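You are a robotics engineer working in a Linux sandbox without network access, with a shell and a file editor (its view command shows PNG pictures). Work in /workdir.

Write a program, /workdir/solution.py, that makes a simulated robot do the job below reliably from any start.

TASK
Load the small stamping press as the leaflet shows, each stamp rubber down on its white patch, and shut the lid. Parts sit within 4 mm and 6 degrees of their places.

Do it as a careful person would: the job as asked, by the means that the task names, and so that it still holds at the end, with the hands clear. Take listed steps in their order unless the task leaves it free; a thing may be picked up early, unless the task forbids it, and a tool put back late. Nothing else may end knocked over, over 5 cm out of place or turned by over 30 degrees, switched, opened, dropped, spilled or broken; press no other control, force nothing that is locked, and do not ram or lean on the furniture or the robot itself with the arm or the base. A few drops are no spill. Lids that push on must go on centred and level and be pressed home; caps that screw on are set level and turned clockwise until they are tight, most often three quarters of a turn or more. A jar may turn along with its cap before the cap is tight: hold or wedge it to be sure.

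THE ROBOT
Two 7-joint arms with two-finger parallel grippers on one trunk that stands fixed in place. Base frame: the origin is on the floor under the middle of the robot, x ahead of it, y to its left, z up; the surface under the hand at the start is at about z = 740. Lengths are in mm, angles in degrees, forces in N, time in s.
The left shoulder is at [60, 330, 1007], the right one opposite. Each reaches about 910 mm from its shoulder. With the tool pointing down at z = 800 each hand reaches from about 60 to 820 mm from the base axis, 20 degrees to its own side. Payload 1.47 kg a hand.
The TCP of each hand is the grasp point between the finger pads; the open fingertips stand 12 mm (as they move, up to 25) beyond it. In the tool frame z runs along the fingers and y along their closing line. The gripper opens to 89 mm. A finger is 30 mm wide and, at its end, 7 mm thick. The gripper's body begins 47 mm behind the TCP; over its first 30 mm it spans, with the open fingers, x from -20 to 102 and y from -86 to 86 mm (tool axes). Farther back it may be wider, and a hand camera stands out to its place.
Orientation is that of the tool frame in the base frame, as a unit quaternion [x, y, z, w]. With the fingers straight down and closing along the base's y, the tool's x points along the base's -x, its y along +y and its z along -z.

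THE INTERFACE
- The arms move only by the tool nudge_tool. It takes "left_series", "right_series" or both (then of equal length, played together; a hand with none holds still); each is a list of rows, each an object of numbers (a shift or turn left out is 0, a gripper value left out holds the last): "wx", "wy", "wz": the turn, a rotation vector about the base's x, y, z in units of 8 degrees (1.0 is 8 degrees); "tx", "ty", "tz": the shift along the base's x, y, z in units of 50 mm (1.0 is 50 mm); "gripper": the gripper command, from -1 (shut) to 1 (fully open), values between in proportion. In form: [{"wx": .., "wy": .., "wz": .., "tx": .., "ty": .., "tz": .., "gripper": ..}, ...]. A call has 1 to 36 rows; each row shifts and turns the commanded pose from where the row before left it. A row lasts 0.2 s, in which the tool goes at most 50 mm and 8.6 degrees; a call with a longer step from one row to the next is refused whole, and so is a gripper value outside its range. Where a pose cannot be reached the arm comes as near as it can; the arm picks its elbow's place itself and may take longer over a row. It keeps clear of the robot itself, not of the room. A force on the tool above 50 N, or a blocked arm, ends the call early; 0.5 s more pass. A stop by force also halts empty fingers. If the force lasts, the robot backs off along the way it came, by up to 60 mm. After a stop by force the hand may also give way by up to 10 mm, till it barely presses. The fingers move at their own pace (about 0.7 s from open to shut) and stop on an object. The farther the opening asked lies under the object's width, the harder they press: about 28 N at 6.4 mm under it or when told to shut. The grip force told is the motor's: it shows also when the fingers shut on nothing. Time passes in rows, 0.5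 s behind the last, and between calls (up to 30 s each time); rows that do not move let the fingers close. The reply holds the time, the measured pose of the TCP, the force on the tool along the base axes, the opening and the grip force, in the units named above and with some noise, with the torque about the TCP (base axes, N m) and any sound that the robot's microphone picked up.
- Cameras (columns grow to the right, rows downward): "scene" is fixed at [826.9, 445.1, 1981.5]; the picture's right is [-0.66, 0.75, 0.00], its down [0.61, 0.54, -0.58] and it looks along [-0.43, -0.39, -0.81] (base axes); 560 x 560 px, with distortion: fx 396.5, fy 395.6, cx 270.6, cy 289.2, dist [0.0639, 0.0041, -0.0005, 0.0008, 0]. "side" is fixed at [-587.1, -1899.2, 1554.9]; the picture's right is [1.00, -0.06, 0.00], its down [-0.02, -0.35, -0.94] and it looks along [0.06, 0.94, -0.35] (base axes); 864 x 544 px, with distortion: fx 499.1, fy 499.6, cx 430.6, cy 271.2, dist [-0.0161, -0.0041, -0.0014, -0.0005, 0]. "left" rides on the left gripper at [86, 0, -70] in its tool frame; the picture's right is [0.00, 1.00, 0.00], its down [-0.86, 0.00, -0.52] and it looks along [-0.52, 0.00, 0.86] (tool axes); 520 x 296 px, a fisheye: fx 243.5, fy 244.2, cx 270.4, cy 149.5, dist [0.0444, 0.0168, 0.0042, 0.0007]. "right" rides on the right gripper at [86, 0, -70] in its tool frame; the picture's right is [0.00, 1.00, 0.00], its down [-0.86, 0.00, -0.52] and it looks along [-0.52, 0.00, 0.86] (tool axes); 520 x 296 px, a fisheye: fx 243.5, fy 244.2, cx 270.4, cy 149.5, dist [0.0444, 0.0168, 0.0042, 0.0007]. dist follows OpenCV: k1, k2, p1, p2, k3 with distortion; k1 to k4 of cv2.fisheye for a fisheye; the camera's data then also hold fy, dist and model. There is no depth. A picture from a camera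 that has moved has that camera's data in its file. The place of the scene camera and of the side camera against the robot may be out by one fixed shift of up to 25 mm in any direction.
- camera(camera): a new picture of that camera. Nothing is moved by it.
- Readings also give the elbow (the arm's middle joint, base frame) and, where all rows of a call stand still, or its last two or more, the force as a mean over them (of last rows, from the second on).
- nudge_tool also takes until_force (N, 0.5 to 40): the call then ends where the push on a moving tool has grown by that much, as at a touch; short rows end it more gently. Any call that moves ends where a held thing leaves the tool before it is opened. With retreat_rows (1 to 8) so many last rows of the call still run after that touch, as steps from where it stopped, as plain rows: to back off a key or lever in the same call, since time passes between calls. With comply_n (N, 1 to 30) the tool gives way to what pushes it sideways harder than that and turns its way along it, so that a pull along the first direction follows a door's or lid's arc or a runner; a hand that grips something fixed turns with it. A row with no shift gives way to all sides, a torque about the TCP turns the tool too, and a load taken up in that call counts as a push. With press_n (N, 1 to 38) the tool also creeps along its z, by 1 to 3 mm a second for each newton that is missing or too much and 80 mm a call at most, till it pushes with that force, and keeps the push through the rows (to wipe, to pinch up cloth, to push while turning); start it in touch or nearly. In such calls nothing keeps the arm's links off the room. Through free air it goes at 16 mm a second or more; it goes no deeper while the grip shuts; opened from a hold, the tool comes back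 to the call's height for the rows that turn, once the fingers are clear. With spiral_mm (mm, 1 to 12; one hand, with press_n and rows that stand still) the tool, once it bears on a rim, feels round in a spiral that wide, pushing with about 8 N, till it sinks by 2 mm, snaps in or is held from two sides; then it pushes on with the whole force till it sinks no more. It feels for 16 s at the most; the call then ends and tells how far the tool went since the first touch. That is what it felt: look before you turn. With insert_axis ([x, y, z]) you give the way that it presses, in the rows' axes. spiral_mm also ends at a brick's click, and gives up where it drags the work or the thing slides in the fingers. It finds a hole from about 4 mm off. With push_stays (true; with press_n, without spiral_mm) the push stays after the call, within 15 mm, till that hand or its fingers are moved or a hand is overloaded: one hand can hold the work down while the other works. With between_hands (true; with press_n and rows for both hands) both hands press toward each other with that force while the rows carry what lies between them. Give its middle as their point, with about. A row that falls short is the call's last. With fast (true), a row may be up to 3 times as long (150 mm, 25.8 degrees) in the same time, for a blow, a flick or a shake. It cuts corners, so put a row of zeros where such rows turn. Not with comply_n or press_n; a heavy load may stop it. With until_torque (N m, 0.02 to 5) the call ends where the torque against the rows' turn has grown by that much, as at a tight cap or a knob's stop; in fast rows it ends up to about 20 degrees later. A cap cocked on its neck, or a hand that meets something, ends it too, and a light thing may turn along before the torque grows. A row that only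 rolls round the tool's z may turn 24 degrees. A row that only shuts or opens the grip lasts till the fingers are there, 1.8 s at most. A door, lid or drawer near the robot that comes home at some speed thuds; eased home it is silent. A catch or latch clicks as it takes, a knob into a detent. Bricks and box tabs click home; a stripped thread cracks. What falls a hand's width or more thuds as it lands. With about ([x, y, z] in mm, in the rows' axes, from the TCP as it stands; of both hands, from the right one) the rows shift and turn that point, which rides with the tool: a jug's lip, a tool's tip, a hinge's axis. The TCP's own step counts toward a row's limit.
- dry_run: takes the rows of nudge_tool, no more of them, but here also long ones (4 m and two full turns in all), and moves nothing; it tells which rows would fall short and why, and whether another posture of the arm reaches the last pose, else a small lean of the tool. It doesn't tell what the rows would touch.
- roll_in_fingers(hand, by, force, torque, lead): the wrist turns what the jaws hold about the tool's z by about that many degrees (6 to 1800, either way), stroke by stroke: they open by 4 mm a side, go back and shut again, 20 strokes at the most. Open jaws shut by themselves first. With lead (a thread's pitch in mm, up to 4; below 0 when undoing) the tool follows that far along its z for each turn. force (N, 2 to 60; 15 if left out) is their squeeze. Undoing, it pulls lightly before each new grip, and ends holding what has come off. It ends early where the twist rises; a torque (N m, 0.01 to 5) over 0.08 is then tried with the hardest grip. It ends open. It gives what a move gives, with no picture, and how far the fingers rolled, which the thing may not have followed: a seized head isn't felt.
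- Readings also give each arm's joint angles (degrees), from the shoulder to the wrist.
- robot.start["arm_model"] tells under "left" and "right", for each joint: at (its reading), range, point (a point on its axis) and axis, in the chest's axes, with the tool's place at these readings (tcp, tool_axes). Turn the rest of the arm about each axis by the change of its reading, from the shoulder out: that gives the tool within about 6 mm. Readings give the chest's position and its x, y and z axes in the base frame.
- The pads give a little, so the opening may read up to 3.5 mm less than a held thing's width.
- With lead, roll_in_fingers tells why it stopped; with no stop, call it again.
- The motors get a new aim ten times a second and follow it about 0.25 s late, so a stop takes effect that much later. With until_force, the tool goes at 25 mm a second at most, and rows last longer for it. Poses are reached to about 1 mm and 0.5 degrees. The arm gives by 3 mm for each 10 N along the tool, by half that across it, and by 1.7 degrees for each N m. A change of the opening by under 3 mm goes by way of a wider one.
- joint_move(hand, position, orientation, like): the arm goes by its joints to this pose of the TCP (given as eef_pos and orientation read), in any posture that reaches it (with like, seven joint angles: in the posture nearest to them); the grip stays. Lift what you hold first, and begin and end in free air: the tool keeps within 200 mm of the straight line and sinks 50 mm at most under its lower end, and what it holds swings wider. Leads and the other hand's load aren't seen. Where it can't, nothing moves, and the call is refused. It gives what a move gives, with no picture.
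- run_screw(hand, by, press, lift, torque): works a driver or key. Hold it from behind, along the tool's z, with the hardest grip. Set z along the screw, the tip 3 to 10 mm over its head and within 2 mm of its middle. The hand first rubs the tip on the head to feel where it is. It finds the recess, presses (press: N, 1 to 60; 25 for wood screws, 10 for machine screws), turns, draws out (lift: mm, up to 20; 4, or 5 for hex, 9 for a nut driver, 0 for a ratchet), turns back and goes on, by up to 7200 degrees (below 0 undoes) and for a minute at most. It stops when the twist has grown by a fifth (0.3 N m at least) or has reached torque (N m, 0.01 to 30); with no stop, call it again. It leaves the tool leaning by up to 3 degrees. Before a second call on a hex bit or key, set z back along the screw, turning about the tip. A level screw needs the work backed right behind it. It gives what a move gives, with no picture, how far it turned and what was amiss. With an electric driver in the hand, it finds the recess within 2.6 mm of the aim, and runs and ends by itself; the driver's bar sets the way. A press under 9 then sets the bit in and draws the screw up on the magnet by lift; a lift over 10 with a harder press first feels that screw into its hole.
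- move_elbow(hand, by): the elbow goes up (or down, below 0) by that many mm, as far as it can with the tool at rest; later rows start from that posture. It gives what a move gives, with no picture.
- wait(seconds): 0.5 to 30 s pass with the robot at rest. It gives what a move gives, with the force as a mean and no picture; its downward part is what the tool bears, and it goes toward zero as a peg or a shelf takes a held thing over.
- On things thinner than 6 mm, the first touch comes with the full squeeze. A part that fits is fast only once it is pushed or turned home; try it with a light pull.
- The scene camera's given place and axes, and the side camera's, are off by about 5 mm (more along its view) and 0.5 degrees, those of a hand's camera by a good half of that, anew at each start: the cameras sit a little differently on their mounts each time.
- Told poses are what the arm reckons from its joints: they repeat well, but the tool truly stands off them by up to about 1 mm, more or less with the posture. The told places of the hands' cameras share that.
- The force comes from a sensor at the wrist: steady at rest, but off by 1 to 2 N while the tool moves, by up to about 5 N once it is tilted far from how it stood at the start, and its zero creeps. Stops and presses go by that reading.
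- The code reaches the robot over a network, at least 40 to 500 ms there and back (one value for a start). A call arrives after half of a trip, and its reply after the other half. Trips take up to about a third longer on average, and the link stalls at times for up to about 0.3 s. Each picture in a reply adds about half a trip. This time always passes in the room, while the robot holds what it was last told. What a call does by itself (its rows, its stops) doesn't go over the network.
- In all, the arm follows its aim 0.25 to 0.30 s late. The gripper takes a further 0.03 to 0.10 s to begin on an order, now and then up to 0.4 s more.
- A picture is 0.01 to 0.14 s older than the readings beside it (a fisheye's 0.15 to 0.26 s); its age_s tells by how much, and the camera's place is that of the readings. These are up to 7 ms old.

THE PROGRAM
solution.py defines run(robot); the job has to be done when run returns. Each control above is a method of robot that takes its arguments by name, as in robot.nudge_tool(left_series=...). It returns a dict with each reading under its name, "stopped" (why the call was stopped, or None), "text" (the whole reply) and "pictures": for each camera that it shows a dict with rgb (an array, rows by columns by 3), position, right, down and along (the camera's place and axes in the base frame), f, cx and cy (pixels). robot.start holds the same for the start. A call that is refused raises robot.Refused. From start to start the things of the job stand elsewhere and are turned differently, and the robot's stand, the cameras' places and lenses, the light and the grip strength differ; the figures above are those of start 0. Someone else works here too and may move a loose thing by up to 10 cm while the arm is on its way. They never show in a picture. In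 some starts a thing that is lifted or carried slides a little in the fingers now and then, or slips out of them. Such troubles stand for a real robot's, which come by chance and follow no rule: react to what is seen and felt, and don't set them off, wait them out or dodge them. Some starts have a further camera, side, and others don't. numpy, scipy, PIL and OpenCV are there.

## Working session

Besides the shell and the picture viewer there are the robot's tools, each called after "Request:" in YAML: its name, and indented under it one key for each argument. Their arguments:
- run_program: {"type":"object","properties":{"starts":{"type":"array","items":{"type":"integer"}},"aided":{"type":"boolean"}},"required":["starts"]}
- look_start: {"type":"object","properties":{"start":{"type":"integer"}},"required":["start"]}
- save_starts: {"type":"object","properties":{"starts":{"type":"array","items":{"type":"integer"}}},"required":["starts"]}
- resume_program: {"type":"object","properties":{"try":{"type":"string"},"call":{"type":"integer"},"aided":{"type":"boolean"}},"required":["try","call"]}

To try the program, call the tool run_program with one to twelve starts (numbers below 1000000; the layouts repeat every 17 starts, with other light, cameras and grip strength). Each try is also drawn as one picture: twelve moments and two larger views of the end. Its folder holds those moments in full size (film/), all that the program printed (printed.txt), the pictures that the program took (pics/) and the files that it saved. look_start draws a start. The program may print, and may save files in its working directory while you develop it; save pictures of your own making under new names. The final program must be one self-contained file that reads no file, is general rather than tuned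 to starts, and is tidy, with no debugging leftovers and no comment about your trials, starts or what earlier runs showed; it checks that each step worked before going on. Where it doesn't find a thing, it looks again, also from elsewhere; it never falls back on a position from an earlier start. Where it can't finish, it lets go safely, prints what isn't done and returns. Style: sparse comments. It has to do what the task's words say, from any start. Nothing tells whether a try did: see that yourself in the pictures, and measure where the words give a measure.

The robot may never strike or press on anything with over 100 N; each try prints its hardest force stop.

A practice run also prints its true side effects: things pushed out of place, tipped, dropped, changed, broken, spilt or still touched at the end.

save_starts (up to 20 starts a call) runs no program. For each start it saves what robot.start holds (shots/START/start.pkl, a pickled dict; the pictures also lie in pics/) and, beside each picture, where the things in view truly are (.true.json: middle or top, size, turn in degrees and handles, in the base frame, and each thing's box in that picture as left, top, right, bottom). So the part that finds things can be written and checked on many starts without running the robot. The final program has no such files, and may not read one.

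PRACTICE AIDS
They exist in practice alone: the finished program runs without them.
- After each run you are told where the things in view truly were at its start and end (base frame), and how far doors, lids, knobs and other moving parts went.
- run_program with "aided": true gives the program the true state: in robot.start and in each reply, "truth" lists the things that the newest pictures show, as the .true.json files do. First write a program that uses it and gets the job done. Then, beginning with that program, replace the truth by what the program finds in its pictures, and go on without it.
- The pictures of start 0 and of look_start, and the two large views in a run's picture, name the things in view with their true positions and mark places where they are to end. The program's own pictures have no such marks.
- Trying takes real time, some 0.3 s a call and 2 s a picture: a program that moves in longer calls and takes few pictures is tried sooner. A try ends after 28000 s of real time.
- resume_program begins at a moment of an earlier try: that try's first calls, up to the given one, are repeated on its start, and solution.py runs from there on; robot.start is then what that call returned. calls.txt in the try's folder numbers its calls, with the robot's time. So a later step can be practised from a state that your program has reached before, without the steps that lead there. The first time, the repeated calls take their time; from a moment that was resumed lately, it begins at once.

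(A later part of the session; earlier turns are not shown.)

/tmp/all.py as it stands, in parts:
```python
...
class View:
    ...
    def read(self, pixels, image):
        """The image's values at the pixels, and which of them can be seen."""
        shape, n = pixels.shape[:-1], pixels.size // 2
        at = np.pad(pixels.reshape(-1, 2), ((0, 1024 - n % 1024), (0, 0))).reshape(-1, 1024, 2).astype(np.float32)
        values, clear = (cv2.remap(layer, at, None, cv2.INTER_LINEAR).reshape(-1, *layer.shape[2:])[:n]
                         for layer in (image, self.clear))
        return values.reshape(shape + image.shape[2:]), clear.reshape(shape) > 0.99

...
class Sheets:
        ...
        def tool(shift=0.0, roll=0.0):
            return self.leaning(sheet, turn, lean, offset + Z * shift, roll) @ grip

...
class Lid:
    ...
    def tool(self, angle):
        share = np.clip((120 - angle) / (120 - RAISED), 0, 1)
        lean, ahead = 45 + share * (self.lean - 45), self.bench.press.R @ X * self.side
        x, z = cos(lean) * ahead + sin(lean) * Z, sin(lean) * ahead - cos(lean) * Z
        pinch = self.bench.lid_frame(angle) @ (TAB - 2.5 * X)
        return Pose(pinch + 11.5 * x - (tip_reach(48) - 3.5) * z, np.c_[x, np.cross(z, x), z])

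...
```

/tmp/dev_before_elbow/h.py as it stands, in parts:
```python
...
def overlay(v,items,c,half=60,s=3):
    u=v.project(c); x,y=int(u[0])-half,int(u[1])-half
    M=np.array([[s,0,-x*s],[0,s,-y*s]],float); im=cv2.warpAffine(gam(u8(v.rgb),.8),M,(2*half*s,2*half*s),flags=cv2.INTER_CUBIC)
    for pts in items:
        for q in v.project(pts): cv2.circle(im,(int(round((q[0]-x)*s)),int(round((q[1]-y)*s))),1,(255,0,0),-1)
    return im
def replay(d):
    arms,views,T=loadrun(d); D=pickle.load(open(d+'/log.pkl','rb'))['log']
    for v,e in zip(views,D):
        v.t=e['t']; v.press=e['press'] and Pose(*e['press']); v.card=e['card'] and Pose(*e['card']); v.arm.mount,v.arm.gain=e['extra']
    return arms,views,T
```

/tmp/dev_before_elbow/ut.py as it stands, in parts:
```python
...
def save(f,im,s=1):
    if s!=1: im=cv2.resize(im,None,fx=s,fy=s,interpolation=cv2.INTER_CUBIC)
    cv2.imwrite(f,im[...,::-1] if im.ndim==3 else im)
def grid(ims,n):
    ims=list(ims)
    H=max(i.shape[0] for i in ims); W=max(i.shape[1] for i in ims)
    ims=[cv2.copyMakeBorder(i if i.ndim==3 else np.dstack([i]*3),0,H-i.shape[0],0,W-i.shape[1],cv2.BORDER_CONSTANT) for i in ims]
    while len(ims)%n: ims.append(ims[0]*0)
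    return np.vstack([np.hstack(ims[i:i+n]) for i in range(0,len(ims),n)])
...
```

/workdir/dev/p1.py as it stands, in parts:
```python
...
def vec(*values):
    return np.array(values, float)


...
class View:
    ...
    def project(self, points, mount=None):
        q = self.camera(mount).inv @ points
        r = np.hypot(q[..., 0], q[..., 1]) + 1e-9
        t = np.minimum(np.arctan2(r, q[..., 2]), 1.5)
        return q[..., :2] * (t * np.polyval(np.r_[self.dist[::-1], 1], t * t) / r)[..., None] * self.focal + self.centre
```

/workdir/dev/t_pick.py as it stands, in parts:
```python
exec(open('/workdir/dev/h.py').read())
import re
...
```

```bash
cd /workdir; cat dev/p3.py dev/p3b.py
```

```text
# ---------------------------------------------------------------- the bench and the press

def camera_pose(eye, yaw, pitch):
    """The tool pose whose camera stands at the eye and looks down, toward yaw; pitch turns it further down."""
    R = rot(Z, yaw) @ rot(Y, pitch) @ DOWN
    return Pose(np.asarray(eye, float) - R @ CAMERA_AT, R)


def outward(arm, point, lean):
    """A turn that leans a hand over the point back toward its shoulder."""
    return rot(rot(Z, heading(point - arm.chain.shoulder)) @ Y, -lean)


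def overlooks(arm, point, turn, height):
    away = heading(point - arm.chain.shoulder)
    eye = np.r_[point[:2], RIM + height] - rot(Z, away + turn) @ X * 0.3 * height
    return [camera_pose(eye + Z * rise - rot(Z, away) @ X * back, away + turn, 10)
            for rise in (0, 55) for back in (0, 40, 80, 120, 160)]


class Bench:
    """The two arms and what is known of the things around them."""

    def __init__(self, robot):
        state, self.room = dict(robot.start), {}
        self.left, self.right = (Arm(robot, side, state, self.room) for side in ("left", "right"))
        self.left.other, self.right.other = self.right, self.left
        self.press, self.card, self.lid_angle = None, None, OPEN
        self.overview, self.placed = [], {}

    def arms_for(self, point):
        """The free arms, the handier one first."""
        return sorted((arm for arm in (self.left, self.right) if not arm.busy),
                      key=lambda arm: np.linalg.norm(point - arm.chain.shoulder) + 150 * arm.parked)

    def survey(self):
        views = [self.left.look(), self.right.look()]
        for view in views:
            view.arm.gain = measure_cast(view)
        self.room.update(wall=find_wall(views), leaflet=find_leaflet(views))
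        self.room["holder"] = Box(Pose.flat(500, -400, 820), (400, 300, 80))
        try:
            self.left.park()
        except Trouble:
            self.right.park()
        for x, y, yaw in ((600, -170, -90), (600, -370, -90), (600, -600, 90), (580, 150, 90), (560, 400, -90)):
            arm = self.left if y > 0 else self.right
            if arm.reach(*(camera_pose((x - back, y, 1110 - y / 20), yaw, 12) for back in (0, 40, 80))):
                self.overview.append(arm.look())
        views += self.overview
        self.room["leaflet"] = find_leaflet(views)
        if self.room["leaflet"] is None:
            raise Trouble("the leaflet is not to be seen")
        self.set_press(find_press(views))
        self.calibrate(self.left)
        self.calibrate(self.right)
        self.room["tray"] = find_tray([view for view in views if view.arm is self.left])

    def set_press(self, pose):
        if pose is None:
            raise Trouble("the press is not to be seen")
        before, self.press = self.press, Pose.flat(*pose.p[:2], 0, pose.yaw)
        for part in self.placed.values():
            part.pose = self.press @ before.inv @ part.pose
        self.room["press"] = Box(self.press @ Pose.flat(5, 0, 745), (97, 116, 20))
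        self.room["lid"] = self.lid_boxes(self.lid_angle)[0]

    def lid_frame(self, angle):
        return self.press @ Pose(HINGE, rot(Y, angle))

    def lid_boxes(self, angle):
        """The lid's plate and its tab."""
        frame = self.lid_frame(angle)
        return Box(frame @ Pose.flat(-93, 0, 2), (94, 115, 2.5)), Box(frame @ Pose.flat(*TAB), TAB_HALF)

    def calibrate(self, arm):
        """Finds how the hand's camera sits from pictures of the press taken all round."""
        for _ in range(3):
            views = [arm.look() for turn, height in ((55, 200), (140, 270), (220, 200), (305, 270))
                     if arm.reach(*overlooks(arm, self.press.p, turn, height))]
            pose, arm.mount = find_press(views), np.zeros(6)
            if pose is not None and len(views) > 2:
                pose, share = fit_marks(views, Pose.flat(*pose.p[:2], 0, pose.yaw), press_marks,
                                        (20, 20, 0, 0, 0, 5), (12, 8, 4, 2, 2), calibrate=True)
                self.set_press(pose)
                if share > 0.8:
                    return
        raise Trouble(f"the {arm.side} camera gets no steady view of the press")

    def print_marks(self, view, card, reach):
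        """The stamps that are in their places and the white patches that are still free."""
        found = []
        for place in PLACES:
            part = self.placed.get(place)
            if place.kind is not MAGNET:
                where = (self.press @ self.card).inv @ part.pose if part else place.pose
                marks = place.kind.marks if part else place.kind.patch_marks
                found += [(where @ points, *rest) for points, *rest in marks(view, card @ where, reach)]
        return found

    def all_marks(self, view, press, reach):
        inside = self.print_marks(view, press @ self.card, reach) if self.card else []
        return press_marks(view, press, reach) + [(self.card @ points, *rest) for points, *rest in inside]

    def track_press(self, view):
        """Updates the press's pose and the camera's height from one picture; tells whether it could."""
        for fresh, marks in itertools.product((False, True), (self.all_marks, press_marks)):
            pose = find_press([view]) if fresh else self.press
            if pose is not None:
                pose, share = fit_marks([view], Pose.flat(*pose.p[:2], 0, pose.yaw), marks,
                                        (10, 10, 1.5, 0, 0, 4), (10, 6, 3, 2) if fresh else (6, 3, 2))
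                TRACE("track", view.arm, fresh, share, *self.press.gap(pose))
                if share > (0.7 if fresh else 0.45 + 0.05 * self.press.gap(pose)[0]):
                    view.told += -Z * pose.p[2]
                    self.set_press(pose)
                    return True
        return False

    def look_over(self, point, turn, height):
        for arm in self.arms_for(point):
            if arm.reach(*overlooks(arm, point, turn, height)):
                return arm.look()
        return None

    def press_views(self):
        for turn, height in ((180, 220), (100, 200), (260, 240), (140, 340), (20, 300)):
            view = self.look_over(self.press.p, turn, height)
            if view is not None and self.track_press(view):
                yield view

    def see_press(self):
        for view in self.press_views():
            return view
        raise Trouble("the press is not to be seen")

    def see_card(self):
        """Measures the card in the press by its white patches."""
        self.card = None
        for view in self.press_views():
            for shift in sorted(itertools.product(range(-20, 61, 10), repeat=2), key=np.linalg.norm):
                pose, share = fit_marks([view], self.press @ (CORNERED + vec(*shift, 0)), self.print_marks,
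                                        (10, 10, 0, 0, 0, 6), (10, 6, 3, 2))
                if share > 0.7:
                    self.card = self.press.inv @ pose
                    return self.card
        raise Trouble("the card's print is not to be seen in the press")


# ---------------------------------------------------------------- the sheets

ENTRY, ROLL = vec(20, 14, 0), 6.0


class Sheets:
    def __init__(self, bench):
        self.bench, self.arm, self.room = bench, bench.right, bench.room
        self.standing, self.holder = [PAD, GRID, CARD], Pose.flat(600, -320, SLOT, 90)
        for sheet in self.standing:
            if self.spot([view for view in bench.overview if view.arm is self.arm], sheet):
                break

    def load(self, sheet):
        """A sheet that slips and is not back in its holder is looked for on the press."""
        pose = self.see(sheet)
        if pose is None:
            raise Trouble(f"{sheet.name} is not to be seen in its holder")
        for attempt in range(4):
            box = self.room.pop(sheet)
            try:
                self.lay(sheet, *self.take(sheet, pose))
                break
            except Miss:
                TRACE("miss", self.arm, str(sys.exc_info()[1]))
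                if attempt == 3:
                    raise
            self.room[sheet] = box
            pose = self.see(sheet)
            if pose is None:
                del self.room[sheet]
                break
        self.standing.remove(sheet)
        if sheet is CARD:
            self.corner_card()
        else:
            self.seat(sheet)

    def spot(self, views, sheet):
        """One sheet tells where the holder and the other sheets stand."""
        pose = find_sheet(views, sheet, views[1].camera().p) if len(views) > 2 else None
        if pose is not None:
            front = pose.R[:, 2] * np.sign(pose.R[1, 2])
            self.holder = Pose.flat(*(pose.p - front * sheet.slot)[:2], SLOT, heading(front))
            self.room["holder"] = Box(self.holder + Z * 10, (58, 108, 17))
            for other in self.standing:
                middle = self.holder @ Pose.flat(other.slot, 0, other.half[0])
                self.room[other] = Box(middle, np.add(other.half[::-1], 2))
        return pose

    def see(self, sheet):
        """Looks at the sheet's upper edge from the front, from above and from behind."""
        asides = [(0, 250), (80, 230), (-80, 230), (160, 250), (-160, 250), (0, 210)]
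        aside, height = 0, 190
        for _ in range(10):
            top, front = self.holder @ vec(sheet.slot + aside, 0, 2 * sheet.half[0]), self.holder.R[:, 0]
            views = [self.arm.look() for ahead in (0.55, 0.0, -0.45)
                     if self.arm.reach(*(camera_pose(top + (front * ahead + Z) * (height - back / 4) - X * back,
                                                     heading(-front * sense), 20 - 36 * ahead * sense)
                                         for sense in (1, -1) for back in (0, 40, 80, 120)))]
            pose = self.spot(views, sheet)
            if pose is not None and np.linalg.norm((pose.p - top)[:2]) < 25:
                return pose
            if pose is None and not asides:
                break
            aside, height = asides.pop(0) if pose is None else (0, 190)
        return None

    def leaning(self, sheet, turn, angle, offset, roll=0.0):
        """The sheet with its lowest corner that far from a corner of the well, raised by the angle about its foot."""
        corner = Pose(np.r_[-WELL, sheet.rest] + offset, rot(X, roll) @ rot(Y, -angle))
        return self.bench.press @ Pose.flat(0, 0, 0, turn) @ corner @ Pose.flat(*sheet.half)

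    def ladder(self, sheet, turn, lean, grip, offset):
        """Tool poses that let the sheet's upper edge down on the lower one of the opened fingers."""
        first = self.leaning(sheet, turn, lean, offset)
        up, across = first.R[:, 0], first.R[:, 2]
        above = (sheet.rest + 2 if sheet is CARD else RIM + 2 if turn else LID_TOP + 1) + 7 * cos(lean) + 8 * sin(lean)
        last = np.degrees(np.arcsin((above - sheet.rest) / (2 * sheet.half[0])))
        poses = []
        for share in np.linspace(0, 1, 6):
            angle = lean - 10 + share * (last - lean + 10)
            edge = self.leaning(sheet, turn, angle, offset) @ (sheet.half * vec(1, 0, -1))
            poses.append(Pose(edge + up * (tip_reach(50) - 24 + 16 * share) + across * 25, (first @ grip).R))
        away = poses[-1] + unit(up * (1, 1, 0)) * 16
        return poses + [away, away + Z * 40]

    def plan(self, sheet, pose):
        options = []
        rise = max([2 * other.half[0] for other in self.standing if other is not sheet] + [45]) + 20
        for sense in (1, -1):
            grip = Pose(X * (sheet.half[0] + tip_reach(0) - 26), np.c_[sense * Y, -sense * Z, -X])
            take = [pose @ grip + Z * 45, pose @ grip, pose @ grip + Z * rise]
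            taking = self.arm.plan(take, 24)
            for turn, lean in itertools.product((0,) if sheet is CARD else (0, 180), (50, 60, 70, 78)):
                lay = [self.leaning(sheet, turn, lean, ENTRY + Z * 60, ROLL) @ grip,
                       self.leaning(sheet, turn, lean, 0) @ grip]
                laying = taking and self.arm.plan(lay + self.ladder(sheet, turn, lean, grip, 0), 50)
                if laying:
                    cost = taking[0] + laying[0] + turn / 60 + (lean - 50) / 10
                    options.append((cost, grip, take, taking[1], turn, lean, laying[1]))
        if not options:
            raise Trouble(f"{sheet.name} cannot be brought to the press")
        return min(options, key=lambda option: option[0])[1:]

    def take(self, sheet, pose):
        """Draws the sheet out of its holder and brings it over the press."""
        arm = self.arm
        grip, (above, on, out), take_q, turn, lean, lay_q = self.plan(sheet, pose)
        arm.grip(24)
        arm.travel(above, take_q)
        arm.trim(above)
        stop = arm.follow(on, speed=25, guard=3)
        if not stop:
            arm.trim(on)
            arm.grip(0)
        TRACE("pinch", arm, stop)
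        if stop or arm.opening < sheet.half[2] or arm.follow(on + Z * 30, speed=25, guard=10):
            arm.grip(24)
            arm.follow(above + Z * 20, speed=25)
            raise Miss(f"the fingers got no hold of {sheet.name}")
        arm.follow(out, speed=100)
        arm.loaded = arm.opening > sheet.half[2]
        TRACE("out", arm)
        if arm.loaded:
            load = [np.r_[grip.inv @ (vec(x, y, 0) * sheet.half), 10]
                    for x in np.linspace(-1, 1, 5) for y in np.linspace(-1, 1, 7)]
            arm.travel(self.leaning(sheet, turn, lean, ENTRY + Z * 60, ROLL) @ grip, lay_q, load)
            self.bench.track_press(arm.look())
            TRACE("hover", arm)
        self.hold_check(sheet)
        return grip, turn, lean

    def hold_check(self, sheet):
        if self.arm.opening <= sheet.half[2]:
            self.arm.loaded = False
            self.arm.let_go()
            raise Miss(f"{sheet.name} slipped from the fingers")

    def lay(self, sheet, grip, turn, lean):
        """Feels for the well's side, floor and end with the sheet's foot, then lets it down.
        A thin sheet may give way in the fingers unfelt; the picture's measures hold then."""
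        def tool(shift=0.0, roll=0.0):
            return self.leaning(sheet, turn, lean, offset + Z * shift, roll) @ grip

        arm, well = self.arm, self.bench.press.R @ rot(Z, turn)
        offset = ENTRY + Z * (RIM - 7 - sheet.rest)
        arm.follow(tool(28, ROLL), speed=60)
        arm.trim(tool(28, ROLL))
        self.hold_check(sheet)
        calm = arm.force
        if arm.follow(tool(0, ROLL), speed=8, guard=2):
            grip += X * (arm.pose.p[2] - tool(-offset[2], ROLL).p[2]) / sin(lean)
            TRACE("slid", arm, grip.p)
            arm.follow(tool(0, ROLL), speed=10)
        self.hold_check(sheet)
        side = arm.touch(well @ -Y * 2 * ENTRY[1], speed=3, force=1.5)
        TRACE("side", arm, side)
        offset[1] -= 0 if side is None else side - 1.2
        arm.follow(tool(), speed=8, guard=4)
        for _ in range(3):
            pushed = (arm.force - calm) @ well[:, 1]
            TRACE("pushed", arm, pushed)
            if abs(pushed) > 1:
                offset[1] += 0.7 * np.sign(pushed)
                arm.follow(tool(), speed=10)
        depth = arm.touch(-Z * (offset[2] + 10), speed=4, force=3)
        self.hold_check(sheet)
        TRACE("floor", arm, depth and depth - offset[2])
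        offset[2] -= (offset[2] if depth is None else depth) - 1.5
        arm.follow(tool(), speed=10)
        run = arm.touch(well @ -X * 23, speed=3, force=1.5)
        offset -= (23 if run is None else run - 0.5, 0, 1)
        arm.follow(tool(), speed=10)
        arm.grip(50)
        arm.loaded = False
        *rungs, away, up = self.ladder(sheet, turn, lean, grip, offset * (0, 1, 0))
        if not arm.follow(*rungs, speed=25, guard=4):
            arm.touch(well @ -X * (2 + 2 * sheet.half[2]), speed=3, force=1.5)
            TRACE("ladder", arm, run)
            arm.follow(away, up, speed=25, guard=4)
        TRACE("ladder", arm)
        arm.let_go()

    def rest_finger(self, point, height, opening=0):
        """Sets the fingertips down on a point of the press. Returns the arm and the height that it felt."""
        point = self.bench.press @ vec(*point[:2], height)
        for lean, arm, turn in itertools.product((0, 20, 35, 50), self.bench.arms_for(point), (180, 0)):
            R = outward(arm, point, lean) @ rot(Z, heading(point - arm.chain.shoulder) + turn) @ DOWN
            tool = Pose(point - R @ lowest_corner(R, opening), R)
            plan = arm.plan([tool + Z * 40, tool], opening)
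            if plan and plan[0] < 3:
                arm.grip(opening)
                arm.travel(tool + Z * 40, plan[1])
                if not arm.follow(tool + Z * 12, speed=20, guard=2):
                    arm.touch(-Z * 18, speed=5)
                return arm, height + arm.pose.p[2] - tool.p[2]
        raise Trouble("the well is out of reach")

    def feel(self, point, height):
        arm, felt = self.rest_finger(point, height)
        arm.follow(arm.aim + Z * 40)
        TRACE("feel", arm, point, felt - height)
        return felt - height

    def slide(self, point, height, shift, turn=0.0, opening=0):
        """Draws what lies on the press along under the fingertips."""
        arm, _ = self.rest_finger(point, height, opening)
        tip, R = lowest_corner(arm.aim.R, opening), rot(Z, turn) @ arm.aim.R
        arm.wipe(Pose(arm.aim @ tip + self.bench.press.R @ shift - R @ tip, R), 4.5)
        TRACE("slide", arm, shift, arm.force)
        arm.follow(arm.aim + Z * 40)

    def square_up(self, sheet):
        """Draws a sheet that lies on the rim over the well. Tells whether it saw one."""
        views = [self.bench.look_over(self.bench.press.p, turn, 250) for turn in (180, 100, 260)]
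        pose = find_fallen([view for view in views if view], sheet, self.bench.press)
        TRACE("fallen", self.arm, pose and (pose.p, pose.yaw, pose.R[2]))
        if pose is not None:
            point = pose.p * (0.5, 0.5, 1)
            self.slide(point, point[2] + sheet.half[2], (pose.inv @ point - point) * (1, 1, 0), -pose.yaw, 50)
        return pose is not None

    def seat(self, sheet):
        top = sheet.rest + 2 * sheet.half[2]
        for _ in range(8):
            view = self.bench.see_press()
            dark, seen = view.sample(self.bench.press @ plane((0, 0), WELL - 15, 4, top), 1 - lit_grey(view))
            proud = self.feel(vec(0, 0), top)
            if proud < -2.5 or (sheet is GRID and dark[seen].mean() > 0.5):
                raise Trouble(f"{sheet.name} is not in the well")
            if proud < 2.5:
                return
            if proud < 0.7 * (RIM - sheet.rest) or not self.square_up(sheet):
                high = max((X, -X, Y, -Y), key=lambda side: self.feel(side[:2] * (WELL - 25), top))
                self.slide(high[:2] * (WELL - 25), top, -20 * high)
        raise Trouble(f"{sheet.name} does not lie flat in the well")

    def corner_card(self, within=1.2):
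        """A card on the rim is first drawn to the middle, and one that lies askew is straightened on one wall."""
        for attempt in range(8):
            card = self.bench.see_card()
            distance, turn = card.gap(CORNERED)
            TRACE("card", self.arm, card.p, card.yaw)
            if distance < within + 0.2 * attempt and abs(turn) < 1 + 0.1 * attempt:
                return
            on_rim = not self.bench.placed and (np.abs(Box(card, CARD.half).corners()[:, :2]) > WELL + 2.5).any()
            shift = -card.p if on_rim else np.minimum(CORNERED.p - card.p, -0.3) * (1, abs(turn) < 2.5, 0)
            self.slide(card.p, CARD_TOP, shift + unit(shift) * (4 if on_rim else 6 + min(abs(turn), 8)), turn, 50)
        raise Trouble("the card does not stay in the corner")


# ---------------------------------------------------------------- the lid

class Lid:
    """A corner of each finger pinches the ends of the tab, which turns between them."""

    def __init__(self, bench):
        self.bench, self.arm, self.side, self.lean = bench, None, 1, 45

    def tool(self, angle):
        share = np.clip((120 - angle) / (120 - RAISED), 0, 1)
        lean, ahead = 45 + share * (self.lean - 45), self.bench.press.R @ X * self.side
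        x, z = cos(lean) * ahead + sin(lean) * Z, sin(lean) * ahead - cos(lean) * Z
        pinch = self.bench.lid_frame(angle) @ (TAB - 2.5 * X)
        return Pose(pinch + 11.5 * x - (tip_reach(48) - 3.5) * z, np.c_[x, np.cross(z, x), z])

    def arc(self, start, end):
        return [self.tool(angle) for angle in np.linspace(start, end, int(abs(end - start) / 5) + 2)[1:]]

    def angle_in(self, view):
        """Open, shut or None, by where the tab shows."""
        for angle in (0.0, OPEN):
            values, seen = view.sample(self.bench.lid_frame(angle) @ (TAB + plane((0, 0), (2, 18), 2, 0)), teal(view))
            TRACE("tab", view.arm, angle, float(seen.mean()), float((values * seen).mean()))
            if (values * seen).mean() > 0.4:
                return angle
        return None

    def see(self):
        for view in self.bench.press_views():
            angle = self.angle_in(view)
            if angle is not None:
                self.set(angle)
                return angle
        raise Trouble("the lid's tab is not to be seen")

    def set(self, angle):
        self.bench.lid_angle = angle
        self.bench.set_press(self.bench.press)

    def take(self, end, leans=(45,), hindrance=lambda arm, q: 0):
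        """Takes hold of the tab in the way that suits a swing to that angle best."""
        start, options = self.bench.lid_angle, []
        for arm, self.side, self.lean in itertools.product((self.bench.left, self.bench.right), (1, -1), leans):
            if self.side < 0 or self.lean > 0:
                plan = arm.plan([self.tool(start) + Z * 50, self.tool(start)] + self.arc(start, end)[::-4][::-1], 62)
                if plan:
                    options.append((plan[0] + hindrance(arm, plan[2]), plan[1], arm, self.side, self.lean))
        if not options:
            raise Trouble("the lid is out of reach")
        _, q, self.arm, self.side, self.lean = min(options, key=lambda option: option[0])
        self.arm.grip(62)
        self.arm.travel(self.tool(start) + Z * 50, q)
        self.bench.track_press(self.arm.look())
        self.arm.follow(self.tool(start) + Z * 25, speed=60)
        self.arm.trim(self.tool(start) + Z * 25)
        self.arm.follow(self.tool(start), speed=10, guard=3)
        TRACE("tab", self.arm, self.side, self.lean, self.arm.pose.p - self.tool(start).p)
        if np.linalg.norm(self.arm.pose.p - self.tool(start).p) > 3 or self.arm.grip(45) < 46.2:
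            self.release()
            raise Miss("the fingers got no hold of the lid's tab")

    def swing(self, end):
        """Slows down near either end."""
        start = self.bench.lid_angle
        first, last = np.clip((start, end), 6, OPEN - 6)
        stop = (self.arm.follow(*self.arc(start, first), speed=20, guard=10)
                or self.arm.follow(*self.arc(first, last), speed=60))
        for guard in () if stop else (3, 5, 8):
            self.arm.follow(self.tool(end + 2 * np.sign(end - last)), speed=5, guard=guard)
            if self.arm.pose.p[2] < self.tool(end).p[2] + 1 or end == RAISED:
                break
        TRACE("swing", self.arm, end, stop, self.arm.pose.p - self.tool(end).p)
        self.set(end)
        if stop or self.arm.opening < 46.2:
            self.release()
            raise Miss("the lid did not follow")

    def release(self):
        self.arm.grip(62)
        self.arm.follow(self.arm.aim + Z * 60, speed=60)
        self.arm.busy = False

    def turn_to(self, end):
        for _ in range(4):
            if self.see() == end:
                return
            with suppress(Miss):
                self.take(end)
                self.swing(end)
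                self.release()
        if self.see() != end:
            raise Trouble("the lid does not turn")

    @contextmanager
    def raised(self, point):
        """Holds the lid up so that the other hand can work around the point."""
        def hindrance(arm, q):
            other = arm.other
            tools = [Pose(np.r_[point[:2], 790], outward(other, point, lean) @ rot(Z, turn) @ DOWN)
                     for lean in (0, 20) for turn in range(0, 360, 90)]
            return sum(other.plan([tool, tool + Z * 60], 89, arm.body(q) + (0, 0, 0, 30)) is None for tool in tools)

        self.turn_to(OPEN)
        self.take(RAISED, (45, 15, -25), hindrance)
        self.swing(RAISED)
        self.arm.busy = True
        try:
            yield
        finally:
            self.arm.other.let_go()
            self.arm.other.park()
            with suppress(Miss):
                self.swing(OPEN)
                self.release()
            self.turn_to(OPEN)
```

```bash
cd /workdir; cat dev/x3.py dev/r0.py dev/ut.py; cat > /tmp/a.py <<'E'
exec(open('/workdir/dev/h.py').read())
arms,views,T=replay('/workdir/runs/054_start311')
for i,v in enumerate(views):
    if v.t>590: print(i,v.t,v.tag,v.arm.side,v.tool.p.round(),[(t['centre'],t['yaw'],t.get('size')) for t in v.truth or [] if 'magnet' in t['name'] and t['centre'][2]<750])
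E
python3 /tmp/a.py
```

```text
import pickle, traceback, sys
OUT=open('trace.txt','w')
def say(*a): print(*a,file=OUT,flush=True)
LOG=[]; WATCH=['']; B=[None]; SEEN={}; EV=[]
_look=Arm.look
def look(self):
    v=_look(self); b=B[0]
    LOG.append(dict(tag=traceback.extract_stack(limit=3)[1].name,t=self.state['t'],side=self.side,pic=self.state['pictures'][self.side],tool=(v.tool.p,v.tool.R),opening=v.opening,truth=self.state.get('truth'),extra=(self.mount.copy(),self.gain.copy()),press=b.press and (b.press.p,b.press.R),card=b.card and (b.card.p,b.card.R)))
    return v
Arm.look=look
_call=Arm._call
def call(self,control,**a):
    try: r=_call(self,control,**a)
    except self.robot.Refused as e:
        say('REFUSED',control,str(e)[:150]); raise
    for w in ('heard','leant'):
        for l in r['text'].split('\n'):
            if w in l: say(f"{self.state['t']:.0f} NOTE",control,l[:100])
    if r['stopped'] and 'until_force' not in a: say(f"{self.state['t']:.0f} STOP",control,r['stopped'][:120])
    return r
Arm._call=call
np.set_printoptions(suppress=True,precision=1,linewidth=200)
def fmt(x):
    if isinstance(x,(float,np.floating)): return f'{x:.2f}' if abs(x)<1 else f'{x:.1f}'
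    if isinstance(x,str): return x[:50]
    if isinstance(x,tuple): return ' '.join(fmt(y) for y in x)
    return str(x)
def TRACE(tag,arm,*a):
    if tag=='start': B[0]=arm; return
    st=B[0].left.state; out=''
    if arm: out=f" {arm.side[0]} o{arm.opening}"
    if tag in ('pinch','out','hover','side','floor','ladder','card','slide','held','put','lost','sits','swing') and st.get('truth'):
        pr=[t for t in st['truth'] if 'stamping press' in t['name']]
        P=Pose.flat(*pr[0]['centre'][:2],0,pr[0]['yaw'])@Pose.flat(-3.5,0) if pr else B[0].press
        for t in st['truth']:
            if 'size' not in t: continue
            key=(t['name'],tuple(t['centre']))
            if key not in SEEN and len(SEEN) and 'board' not in t['name']:
                if tag in('held','hover','out','pinch','put') and arm and 'press' not in t['name']: out+=f" |{t['name'][:6]} hand{arm.pose.inv@vec(*t['centre'])} y{wrap(t['yaw']-arm.pose.yaw,180):.0f} t{t['tilt']}"
                else: out+=f" |{t['name'][:6]} {P.inv@vec(*t['centre'])} y{wrap(t['yaw']-P.yaw):.0f} t{t['tilt']}"
        for t in st['truth']: SEEN[(t['name'],tuple(t['centre']))]=1
    if tag in ('miss','lost','slid'): EV.append(f"{st['t']:.0f}{tag}")
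    say(f"{st['t']:.0f} {tag}",*[fmt(x) for x in a],out)
_run=run
def judge(robot):
    T={}
    for e in LOG[-1:]+[dict(truth=robot.camera(camera='scene').get('truth'))]:
        T={}
        for t in e['truth'] or []: 'size' in t and T.setdefault((t['name'],tuple(t['centre'])),t)
        lid=[t['now'] for t in e['truth'] or [] if 'now' in t]
    T=list(T.values()); pr=[t for t in T if 'stamping press' in t['name']]
    if not pr: return ''
    P=Pose.flat(*pr[0]['centre'][:2],0,B[0].press.yaw)@Pose.flat(-3.5,0); out=[]
    for n,goal,sym,tl in [('foam',Pose.flat(0,0,746),180,None),('grid',Pose.flat(0,0,749),180,0),('lilac',CORNERED+Z*750,360,0)]+[('teal' if pl.kind is MAGNET else pl.kind.name.split()[1],CORNERED@pl.pose@Pose.flat(0,1.53*(pl.kind is STAR),0,180),180 if pl.kind is MAGNET else 360,0 if pl.kind is MAGNET else 180) for pl in PLACES]:
        g=P@goal; c=[t for t in T if n in t['name']]
        if not c: out.append(n[:2]+'?'); continue
        t=min(c,key=lambda t:np.linalg.norm(g.p-t['centre'])); d=np.linalg.norm(g.p-t['centre']); a=wrap(t['yaw']-g.yaw,sym)
        out.append(f"{n[:2]}{d:.1f}"+(f"/y{a:.0f}" if abs(a)>2 else '')+(f"/t{t['tilt']}" if tl is not None and abs(t['tilt']-tl)>1 else ''))
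    return ' '.join(out)+f' lid{lid}'
def run(robot):
    try: _run(robot)
    finally:
        pickle.dump(dict(log=LOG,truth=robot.start.get('truth') or []),open('log.pkl','wb'))
        b=B[0]; r=judge(robot) if robot.start.get('truth') and b.press else ''
        print(r,' '.join(EV[:12])); say('END',r)
def resumed(robot,d):
    st=pickle.load(open('/workdir/shots/0/start.pkl','rb')); st.update(robot.start); st.pop('pictures',None); robot.start=st
    b=Bench(robot); B[0]=b; log=[e for e in pickle.load(open(f'/workdir/runs/{d}/log.pkl','rb'))['log'] if e['t']<=st['t']+.1]
    V=[]
    for e in log:
        a=getattr(b,e['side']); a.mount,a.gain=e['extra']; v=View(e['pic'],a,Pose(*e['tool']),e['opening']); V.append(v)
    b.overview=V[2:7]; b.room.update(wall=find_wall(V[:2]),leaflet=find_leaflet(V[:7]),tray=None)
    b.set_press(Pose(*log[-1]['press'])); b.card=log[-1]['card'] and Pose(*log[-1]['card'])
    return b
import sys,json,glob,os,cv2,numpy as np
sys.path.insert(0,'/workdir/dev')
from base import Cam
def load(f):
    d=json.load(open(f[:-4]+'.json')); d['rgb']=cv2.imread(f)[...,::-1].copy(); return Cam(d)
def save(f,im,s=1):
    if s!=1: im=cv2.resize(im,None,fx=s,fy=s,interpolation=cv2.INTER_CUBIC)
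    cv2.imwrite(f,im[...,::-1] if im.ndim==3 else im)
def grid(ims,n):
    ims=list(ims)
    H=max(i.shape[0] for i in ims); W=max(i.shape[1] for i in ims)
    ims=[cv2.copyMakeBorder(i if i.ndim==3 else np.dstack([i]*3),0,H-i.shape[0],0,W-i.shape[1],cv2.BORDER_CONSTANT) for i in ims]
    while len(ims)%n: ims.append(ims[0]*0)
    return np.vstack([np.hstack(ims[i:i+n]) for i in range(0,len(ims),n)])
def ruled(im,x0,y1,res,step=10,lab=20):
    im=im.copy(); H,W=im.shape[:2]; ov=im.copy()
    for x in np.arange(np.ceil(x0/step)*step,x0+W*res,step):
        u=int(round((x-x0)/res-.5)); cv2.line(ov,(u,0),(u,H),(255,255,0),1)
    for y in np.arange(np.floor(y1/step)*step,y1-H*res,-step):
        v=int(round((y1-y)/res-.5)); cv2.line(ov,(0,v),(W,v),(255,255,0),1)
    im=cv2.addWeighted(im,.8,ov,.2,0)
    for x in np.arange(np.ceil(x0/lab)*lab,x0+W*res,lab):
        cv2.putText(im,'%d'%x,(int((x-x0)/res)-8,12),0,.4,(255,255,0),1)
    for y in np.arange(np.floor(y1/lab)*lab,y1-H*res,-lab):
        cv2.putText(im,'%d'%y,(0,int((y1-y)/res)+4),0,.4,(255,255,0),1)
    return im
def gam(im,g=.6): return (255*(im/255.)**g).astype(np.uint8)
55 593.6 close_views left [732. 157. 804.] [([800.0, 170.0, 746.0], -96.0, [40.0, 12.0, 8.0]), ([678.0, -69.0, 749.0], -90.0, [148.0, 196.0, 2.0])]
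56 596.4 close_views left [816. 146. 835.] [([800.0, 170.0, 746.0], -96.0, [40.0, 12.0, 8.0]), ([678.0, -69.0, 749.0], -90.0, [148.0, 196.0, 2.0])]
57 602.1 pick left [801. 170. 810.] [([800.0, 170.0, 746.0], -96.0, [40.0, 12.0, 8.0]), ([678.0, -69.0, 749.0], -90.0, [148.0, 196.0, 2.0])]
58 636.0 close_views left [433. 233. 821.] [([480.0, 250.0, 746.0], -96.0, [40.0, 12.0, 8.0]), ([678.0, -69.0, 749.0], -90.0, [148.0, 196.0, 2.0])]
59 638.5 close_views left [523. 223. 820.] [([480.0, 250.0, 746.0], -96.0, [40.0, 12.0, 8.0]), ([678.0, -69.0, 749.0], -90.0, [148.0, 196.0, 2.0])]
60 643.8 pick left [490. 249. 807.] [([480.0, 250.0, 746.0], -96.0, [40.0, 12.0, 8.0]), ([678.0, -69.0, 749.0], -90.0, [148.0, 196.0, 2.0])]
61 680.8 close_views left [490. 223. 826.] [([511.0, 245.0, 744.0], -93.0, [40.0, 12.0, 8.0]), ([678.0, -69.0, 749.0], -90.0, [148.0, 196.0, 2.0])]
62 683.6 close_views left [579. 224. 826.] [([511.0, 245.0, 744.0], -93.0, [40.0, 12.0, 8.0]), ([678.0, -69.0, 749.0], -90.0, [148.0, 196.0, 2.0])]
63 688.5 close_views left [547. 294. 826.] [([511.0, 245.0, 744.0], -93.0, [40.0, 12.0, 8.0]), ([678.0, -69.0, 749.0], -90.0, [148.0, 196.0, 2.0])]
64 691.2 close_views left [489. 225. 826.] [([511.0, 245.0, 744.0], -93.0, [40.0, 12.0, 8.0]), ([678.0, -69.0, 749.0], -90.0, [148.0, 196.0, 2.0])]
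65 694.4 close_views left [499. 280. 826.] [([511.0, 245.0, 744.0], -93.0, [40.0, 12.0, 8.0]), ([678.0, -69.0, 749.0], -90.0, [148.0, 196.0, 2.0])]
66 697.9 close_views left [530. 196. 826.] [([511.0, 245.0, 744.0], -93.0, [40.0, 12.0, 8.0]), ([678.0, -69.0, 749.0], -90.0, [148.0, 196.0, 2.0])]
67 702.9 look_over left [540. 244. 934.] [([511.0, 245.0, 744.0], -93.0, [40.0, 12.0, 8.0]), ([678.0, -69.0, 749.0], -90.0, [148.0, 196.0, 2.0])]
68 714.0 look_over left [682. -72. 934.] [([511.0, 245.0, 744.0], -93.0, [40.0, 12.0, 8.0]), ([678.0, -69.0, 749.0], -90.0, [148.0, 196.0, 2.0])]
69 725.0 look_over left [621. 214. 934.] [([511.0, 245.0, 744.0], -93.0, [40.0, 12.0, 8.0]), ([678.0, -69.0, 749.0], -90.0, [148.0, 196.0, 2.0])]
70 735.3 look_over left [586. 430. 934.] [([511.0, 245.0, 744.0], -93.0, [40.0, 12.0, 8.0]), ([678.0, -69.0, 749.0], -90.0, [148.0, 196.0, 2.0])]
71 745.9 look_over left [421. 274. 934.] [([511.0, 245.0, 744.0], -93.0, [40.0, 12.0, 8.0]), ([678.0, -69.0, 749.0], -90.0, [148.0, 196.0, 2.0])]
72 756.8 look_over left [725.  57. 934.] [([511.0, 245.0, 744.0], -93.0, [40.0, 12.0, 8.0]), ([678.0, -69.0, 749.0], -90.0, [148.0, 196.0, 2.0])]
73 766.7 look_over left [428.  15. 934.] [([511.0, 245.0, 744.0], -93.0, [40.0, 12.0, 8.0]), ([678.0, -69.0, 749.0], -90.0, [148.0, 196.0, 2.0])]
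74 776.8 look_over left [672. -66. 894.] [([511.0, 245.0, 744.0], -93.0, [40.0, 12.0, 8.0]), ([678.0, -69.0, 749.0], -90.0, [148.0, 196.0, 2.0])]
75 780.8 look_over left [649. -37. 874.] [([511.0, 245.0, 744.0], -93.0, [40.0, 12.0, 8.0]), ([678.0, -69.0, 749.0], -90.0, [148.0, 196.0, 2.0])]
76 786.5 look_over left [644. -49. 914.] [([511.0, 245.0, 744.0], -93.0, [40.0, 12.0, 8.0]), ([678.0, -69.0, 749.0], -90.0, [148.0, 196.0, 2.0])]
77 791.3 look_over left [ 619.  -55. 1014.] [([511.0, 245.0, 744.0], -93.0, [40.0, 12.0, 8.0]), ([678.0, -69.0, 749.0], -90.0, [148.0, 196.0, 2.0])]
78 796.1 look_over left [594. -23. 974.] [([511.0, 245.0, 744.0], -93.0, [40.0, 12.0, 8.0]), ([678.0, -69.0, 749.0], -90.0, [148.0, 196.0, 2.0])]
79 805.6 take right [ 676. -369.  835.] [([511.0, 245.0, 744.0], -93.0, [40.0, 12.0, 8.0]), ([678.0, -69.0, 749.0], -90.0, [148.0, 196.0, 2.0])]
80 853.3 look_over right [671. -73. 894.] [([511.0, 245.0, 744.0], -93.0, [40.0, 12.0, 8.0]), ([678.0, -69.0, 749.0], -90.0, [148.0, 196.0, 2.0])]
81 861.1 look_over left [742. 375. 935.] [([511.0, 245.0, 744.0], -93.0, [40.0, 12.0, 8.0]), ([678.0, -69.0, 749.0], -90.0, [148.0, 196.0, 2.0])]
82 872.1 look_over left [ 537. -194.  934.] [([511.0, 245.0, 744.0], -93.0, [40.0, 12.0, 8.0]), ([678.0, -69.0, 749.0], -90.0, [148.0, 196.0, 2.0])]
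83 881.6 look_over left [682. -71. 934.] [([511.0, 245.0, 744.0], -93.0, [40.0, 12.0, 8.0]), ([678.0, -69.0, 749.0], -90.0, [148.0, 196.0, 2.0])]
84 891.6 look_over left [621. 215. 934.] [([511.0, 245.0, 744.0], -93.0, [40.0, 12.0, 8.0]), ([678.0, -69.0, 749.0], -90.0, [148.0, 196.0, 2.0])]
85 901.9 look_over left [585. 432. 934.] [([511.0, 245.0, 744.0], -93.0, [40.0, 12.0, 8.0]), ([678.0, -69.0, 749.0], -90.0, [148.0, 196.0, 2.0])]
86 912.6 look_over left [421. 275. 934.] [([511.0, 245.0, 744.0], -93.0, [40.0, 12.0, 8.0]), ([678.0, -69.0, 749.0], -90.0, [148.0, 196.0, 2.0])]
87 923.7 look_over left [726.  58. 934.] [([511.0, 245.0, 744.0], -93.0, [40.0, 12.0, 8.0]), ([678.0, -69.0, 749.0], -90.0, [148.0, 196.0, 2.0])]
88 934.5 look_over left [428.  15. 934.] [([511.0, 245.0, 744.0], -93.0, [40.0, 12.0, 8.0]), ([678.0, -69.0, 749.0], -90.0, [148.0, 196.0, 2.0])]
```

```bash
cd /workdir; cat >> /tmp/a.py <<'E'
ims=[overlay(views[i],[],vec(*c),45,4) for i,c in [(55,(800,170,746)),(56,(800,170,746)),(58,(480,250,746)),(59,(480,250,746)),(60,(480,250,746)),(61,(511,245,744)),(62,(511,245,744)),(63,(511,245,744))]]
save('/tmp/o.png',grid(ims,4))
print([t for t in views[61].truth if 'teal' in t['name']])
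print([t for t in views[60].truth if 'teal' in t['name']])
E
python3 /tmp/a.py | tail -2
```

```text
[{'name': 'teal magnet', 'centre': [747.0, -24.0, 753.0], 'size': [40.0, 12.0, 8.0], 'yaw': 90.0, 'tilt': 0, 'foot_top_z': [749.0, 757.0]}, {'name': 'teal magnet', 'centre': [747.0, -80.0, 753.0], 'size': [40.0, 12.0, 8.0], 'yaw': 90.0, 'tilt': 0, 'foot_top_z': [749.0, 757.0]}, {'name': 'teal magnet', 'centre': [511.0, 245.0, 744.0], 'size': [40.0, 12.0, 8.0], 'yaw': -93.0, 'tilt': 180, 'foot_top_z': [740.0, 748.0]}, {'name': 'teal magnet', 'centre': [705.0, -114.0, 753.0], 'size': [40.0, 12.0, 8.0], 'yaw': -180.0, 'tilt': 0, 'foot_top_z': [749.0, 757.0]}, {'name': 'teal napkin', 'centre': [667.0, 462.0, 762.0], 'corners': [[576.0, 526.0, 783.0], [590.0, 397.0, 744.0], [754.0, 407.0, 752.0], [724.0, 523.0, 744.0]], 'top_z': 799.0, 'own_corners': [[576.0, 526.0, 783.0], [590.0, 397.0, 744.0], [749.0, 404.0, 744.0], [724.0, 523.0, 744.0]], 'lies_open': 0.29}]
[{'name': 'teal magnet', 'centre': [747.0, -24.0, 753.0], 'size': [40.0, 12.0, 8.0], 'yaw': 90.0, 'tilt': 0, 'foot_top_z': [749.0, 757.0]}, {'name': 'teal magnet', 'centre': [747.0, -80.0, 753.0], 'size': [40.0, 12.0, 8.0], 'yaw': 90.0, 'tilt': 0, 'foot_top_z': [749.0, 757.0]}, {'name': 'teal magnet', 'centre': [480.0, 250.0, 746.0], 'size': [40.0, 12.0, 8.0], 'yaw': -96.0, 'tilt': 90, 'foot_top_z': [740.0, 752.0]}, {'name': 'teal magnet', 'centre': [705.0, -114.0, 753.0], 'size': [40.0, 12.0, 8.0], 'yaw': -180.0, 'tilt': 0, 'foot_top_z': [749.0, 757.0]}, {'name': 'teal napkin', 'centre': [667.0, 462.0, 762.0], 'corners': [[576.0, 526.0, 783.0], [590.0, 397.0, 744.0], [754.0, 407.0, 752.0], [724.0, 523.0, 744.0]], 'top_z': 799.0, 'own_corners': [[576.0, 526.0, 783.0], [590.0, 397.0, 744.0], [749.0, 404.0, 744.0], [724.0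, 523.0, 744.0]], 'lies_open': 0.29}]
```

View /tmp/o.png

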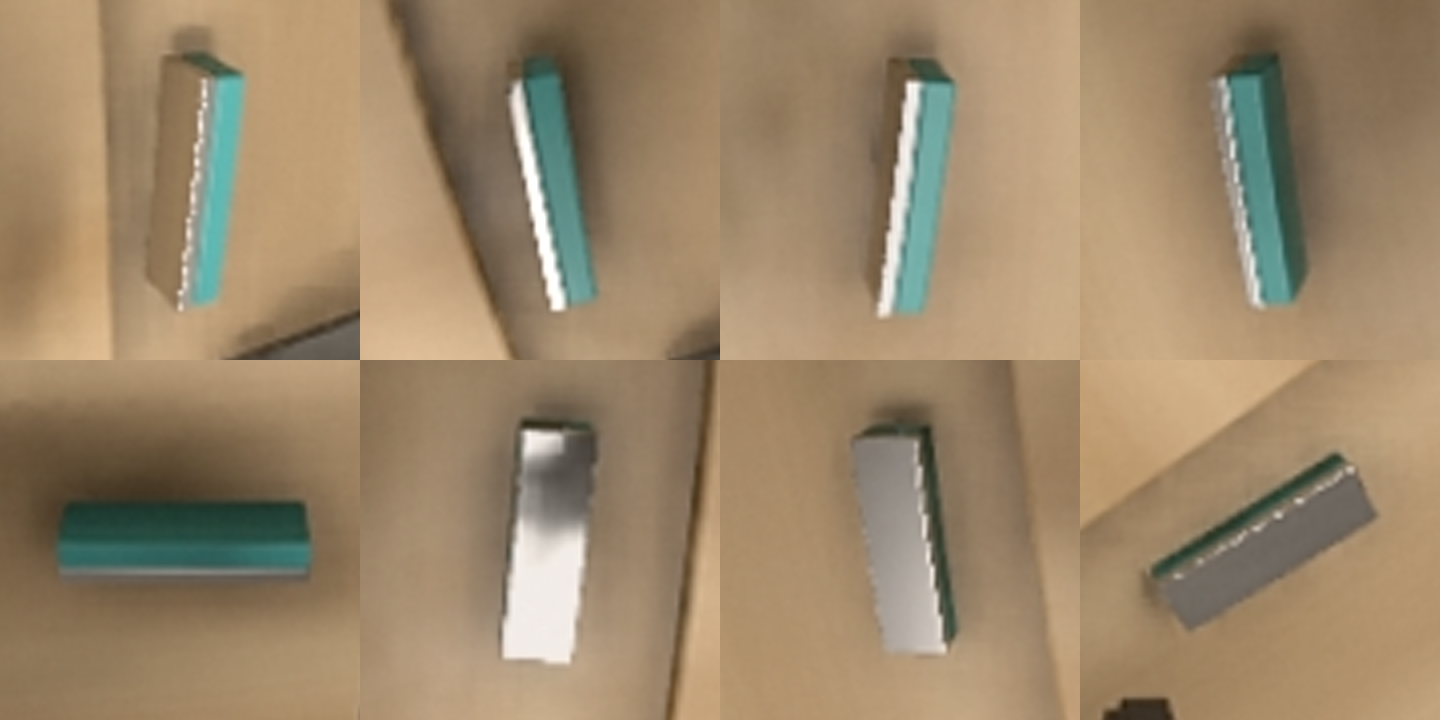

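```bash
cd /workdir; cat >> /tmp/a.py <<'E'
ims=[]
for i in (61,67,5,6):
    v=views[i]; im=gam(u8(v.rgb),.8).copy()
    for c,col in (((534.5,245.4,740),(255,0,0)),((511,245,744),(0,0,255))):
        q=v.project(vec(*c)); cv2.circle(im,(int(q[0]),int(q[1])),2,col,-1)
    ims.append(im)
save('/tmp/o.png',grid(ims,2),1.5)
for t in T:
    if 'magnet' not in t['name'] and 'stamp' not in t['name'] or 'board' in t['name']: print(t['name'],t['centre'],t.get('size'),t.get('yaw'))
E
python3 /tmp/a.py | tail -30 | cut -c1-150
```

```text
75 780.8 look_over left [649. -37. 874.] [([511.0, 245.0, 744.0], -93.0, [40.0, 12.0, 8.0]), ([678.0, -69.0, 749.0], -90.0, [148.0, 196.0, 2.0])]
76 786.5 look_over left [644. -49. 914.] [([511.0, 245.0, 744.0], -93.0, [40.0, 12.0, 8.0]), ([678.0, -69.0, 749.0], -90.0, [148.0, 196.0, 2.0])]
77 791.3 look_over left [ 619.  -55. 1014.] [([511.0, 245.0, 744.0], -93.0, [40.0, 12.0, 8.0]), ([678.0, -69.0, 749.0], -90.0, [148.0, 196.0, 2.0])]
78 796.1 look_over left [594. -23. 974.] [([511.0, 245.0, 744.0], -93.0, [40.0, 12.0, 8.0]), ([678.0, -69.0, 749.0], -90.0, [148.0, 196.0, 2.0])]
79 805.6 take right [ 676. -369.  835.] [([511.0, 245.0, 744.0], -93.0, [40.0, 12.0, 8.0]), ([678.0, -69.0, 749.0], -90.0, [148.0, 196.0, 2.0])]
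80 853.3 look_over right [671. -73. 894.] [([511.0, 245.0, 744.0], -93.0, [40.0, 12.0, 8.0]), ([678.0, -69.0, 749.0], -90.0, [148.0, 196.0, 2.0])]
81 861.1 look_over left [742. 375. 935.] [([511.0, 245.0, 744.0], -93.0, [40.0, 12.0, 8.0]), ([678.0, -69.0, 749.0], -90.0, [148.0, 196.0, 2.0])]
82 872.1 look_over left [ 537. -194.  934.] [([511.0, 245.0, 744.0], -93.0, [40.0, 12.0, 8.0]), ([678.0, -69.0, 749.0], -90.0, [148.0, 196.0, 2.0])]
83 881.6 look_over left [682. -71. 934.] [([511.0, 245.0, 744.0], -93.0, [40.0, 12.0, 8.0]), ([678.0, -69.0, 749.0], -90.0, [148.0, 196.0, 2.0])]
84 891.6 look_over left [621. 215. 934.] [([511.0, 245.0, 744.0], -93.0, [40.0, 12.0, 8.0]), ([678.0, -69.0, 749.0], -90.0, [148.0, 196.0, 2.0])]
85 901.9 look_over left [585. 432. 934.] [([511.0, 245.0, 744.0], -93.0, [40.0, 12.0, 8.0]), ([678.0, -69.0, 749.0], -90.0, [148.0, 196.0, 2.0])]
86 912.6 look_over left [421. 275. 934.] [([511.0, 245.0, 744.0], -93.0, [40.0, 12.0, 8.0]), ([678.0, -69.0, 749.0], -90.0, [148.0, 196.0, 2.0])]
87 923.7 look_over left [726.  58. 934.] [([511.0, 245.0, 744.0], -93.0, [40.0, 12.0, 8.0]), ([678.0, -69.0, 749.0], -90.0, [148.0, 196.0, 2.0])]
88 934.5 look_over left [428.  15. 934.] [([511.0, 245.0, 744.0], -93.0, [40.0, 12.0, 8.0]), ([678.0, -69.0, 749.0], -90.0, [148.0, 196.0, 2.0])]
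[{'name': 'teal magnet', 'centre': [747.0, -24.0, 753.0], 'size': [40.0, 12.0, 8.0], 'yaw': 90.0, 'tilt': 0, 'foot_top_z': [749.0, 757.0]}, {'name': '
[{'name': 'teal magnet', 'centre': [747.0, -24.0, 753.0], 'size': [40.0, 12.0, 8.0], 'yaw': 90.0, 'tilt': 0, 'foot_top_z': [749.0, 757.0]}, {'name': '
lilac card panel [639.0, -412.0, 803.0] [114.0, 162.0, 1.0] -78.0
thick foam pad [657.0, -490.0, 820.0] [148.0, 196.0, 4.0] 102.0
stamp board [660.0, 200.0, 744.0] [210.0, 250.0, 8.0] -90.0
small press lid [678.0, -262.0, 760.0] None None
sheet holder [648.0, -451.0, 756.0] [116.0, 216.0, 32.0] -78.0
purple napkin [673.0, -635.0, 764.0] None None
teal napkin [667.0, 462.0, 762.0] None None
press leaflet [905.0, -85.0, 873.0] [420.0, 193.0, 265.0] -90.0
thick foam pad [684.0, -59.0, 872.0] [148.0, 196.0, 4.0] -97.0
thick foam pad [677.0, -69.0, 746.0] [148.0, 196.0, 4.0] -90.0
lilac card panel [669.0, -53.0, 864.0] [114.0, 162.0, 1.0] -96.0
lilac card panel [660.0, -51.0, 750.0] [114.0, 162.0, 1.0] -90.0
lilac card panel [659.0, -51.0, 750.0] [114.0, 162.0, 1.0] -90.0
small press lid [677.0, -262.0, 760.0] None None
```

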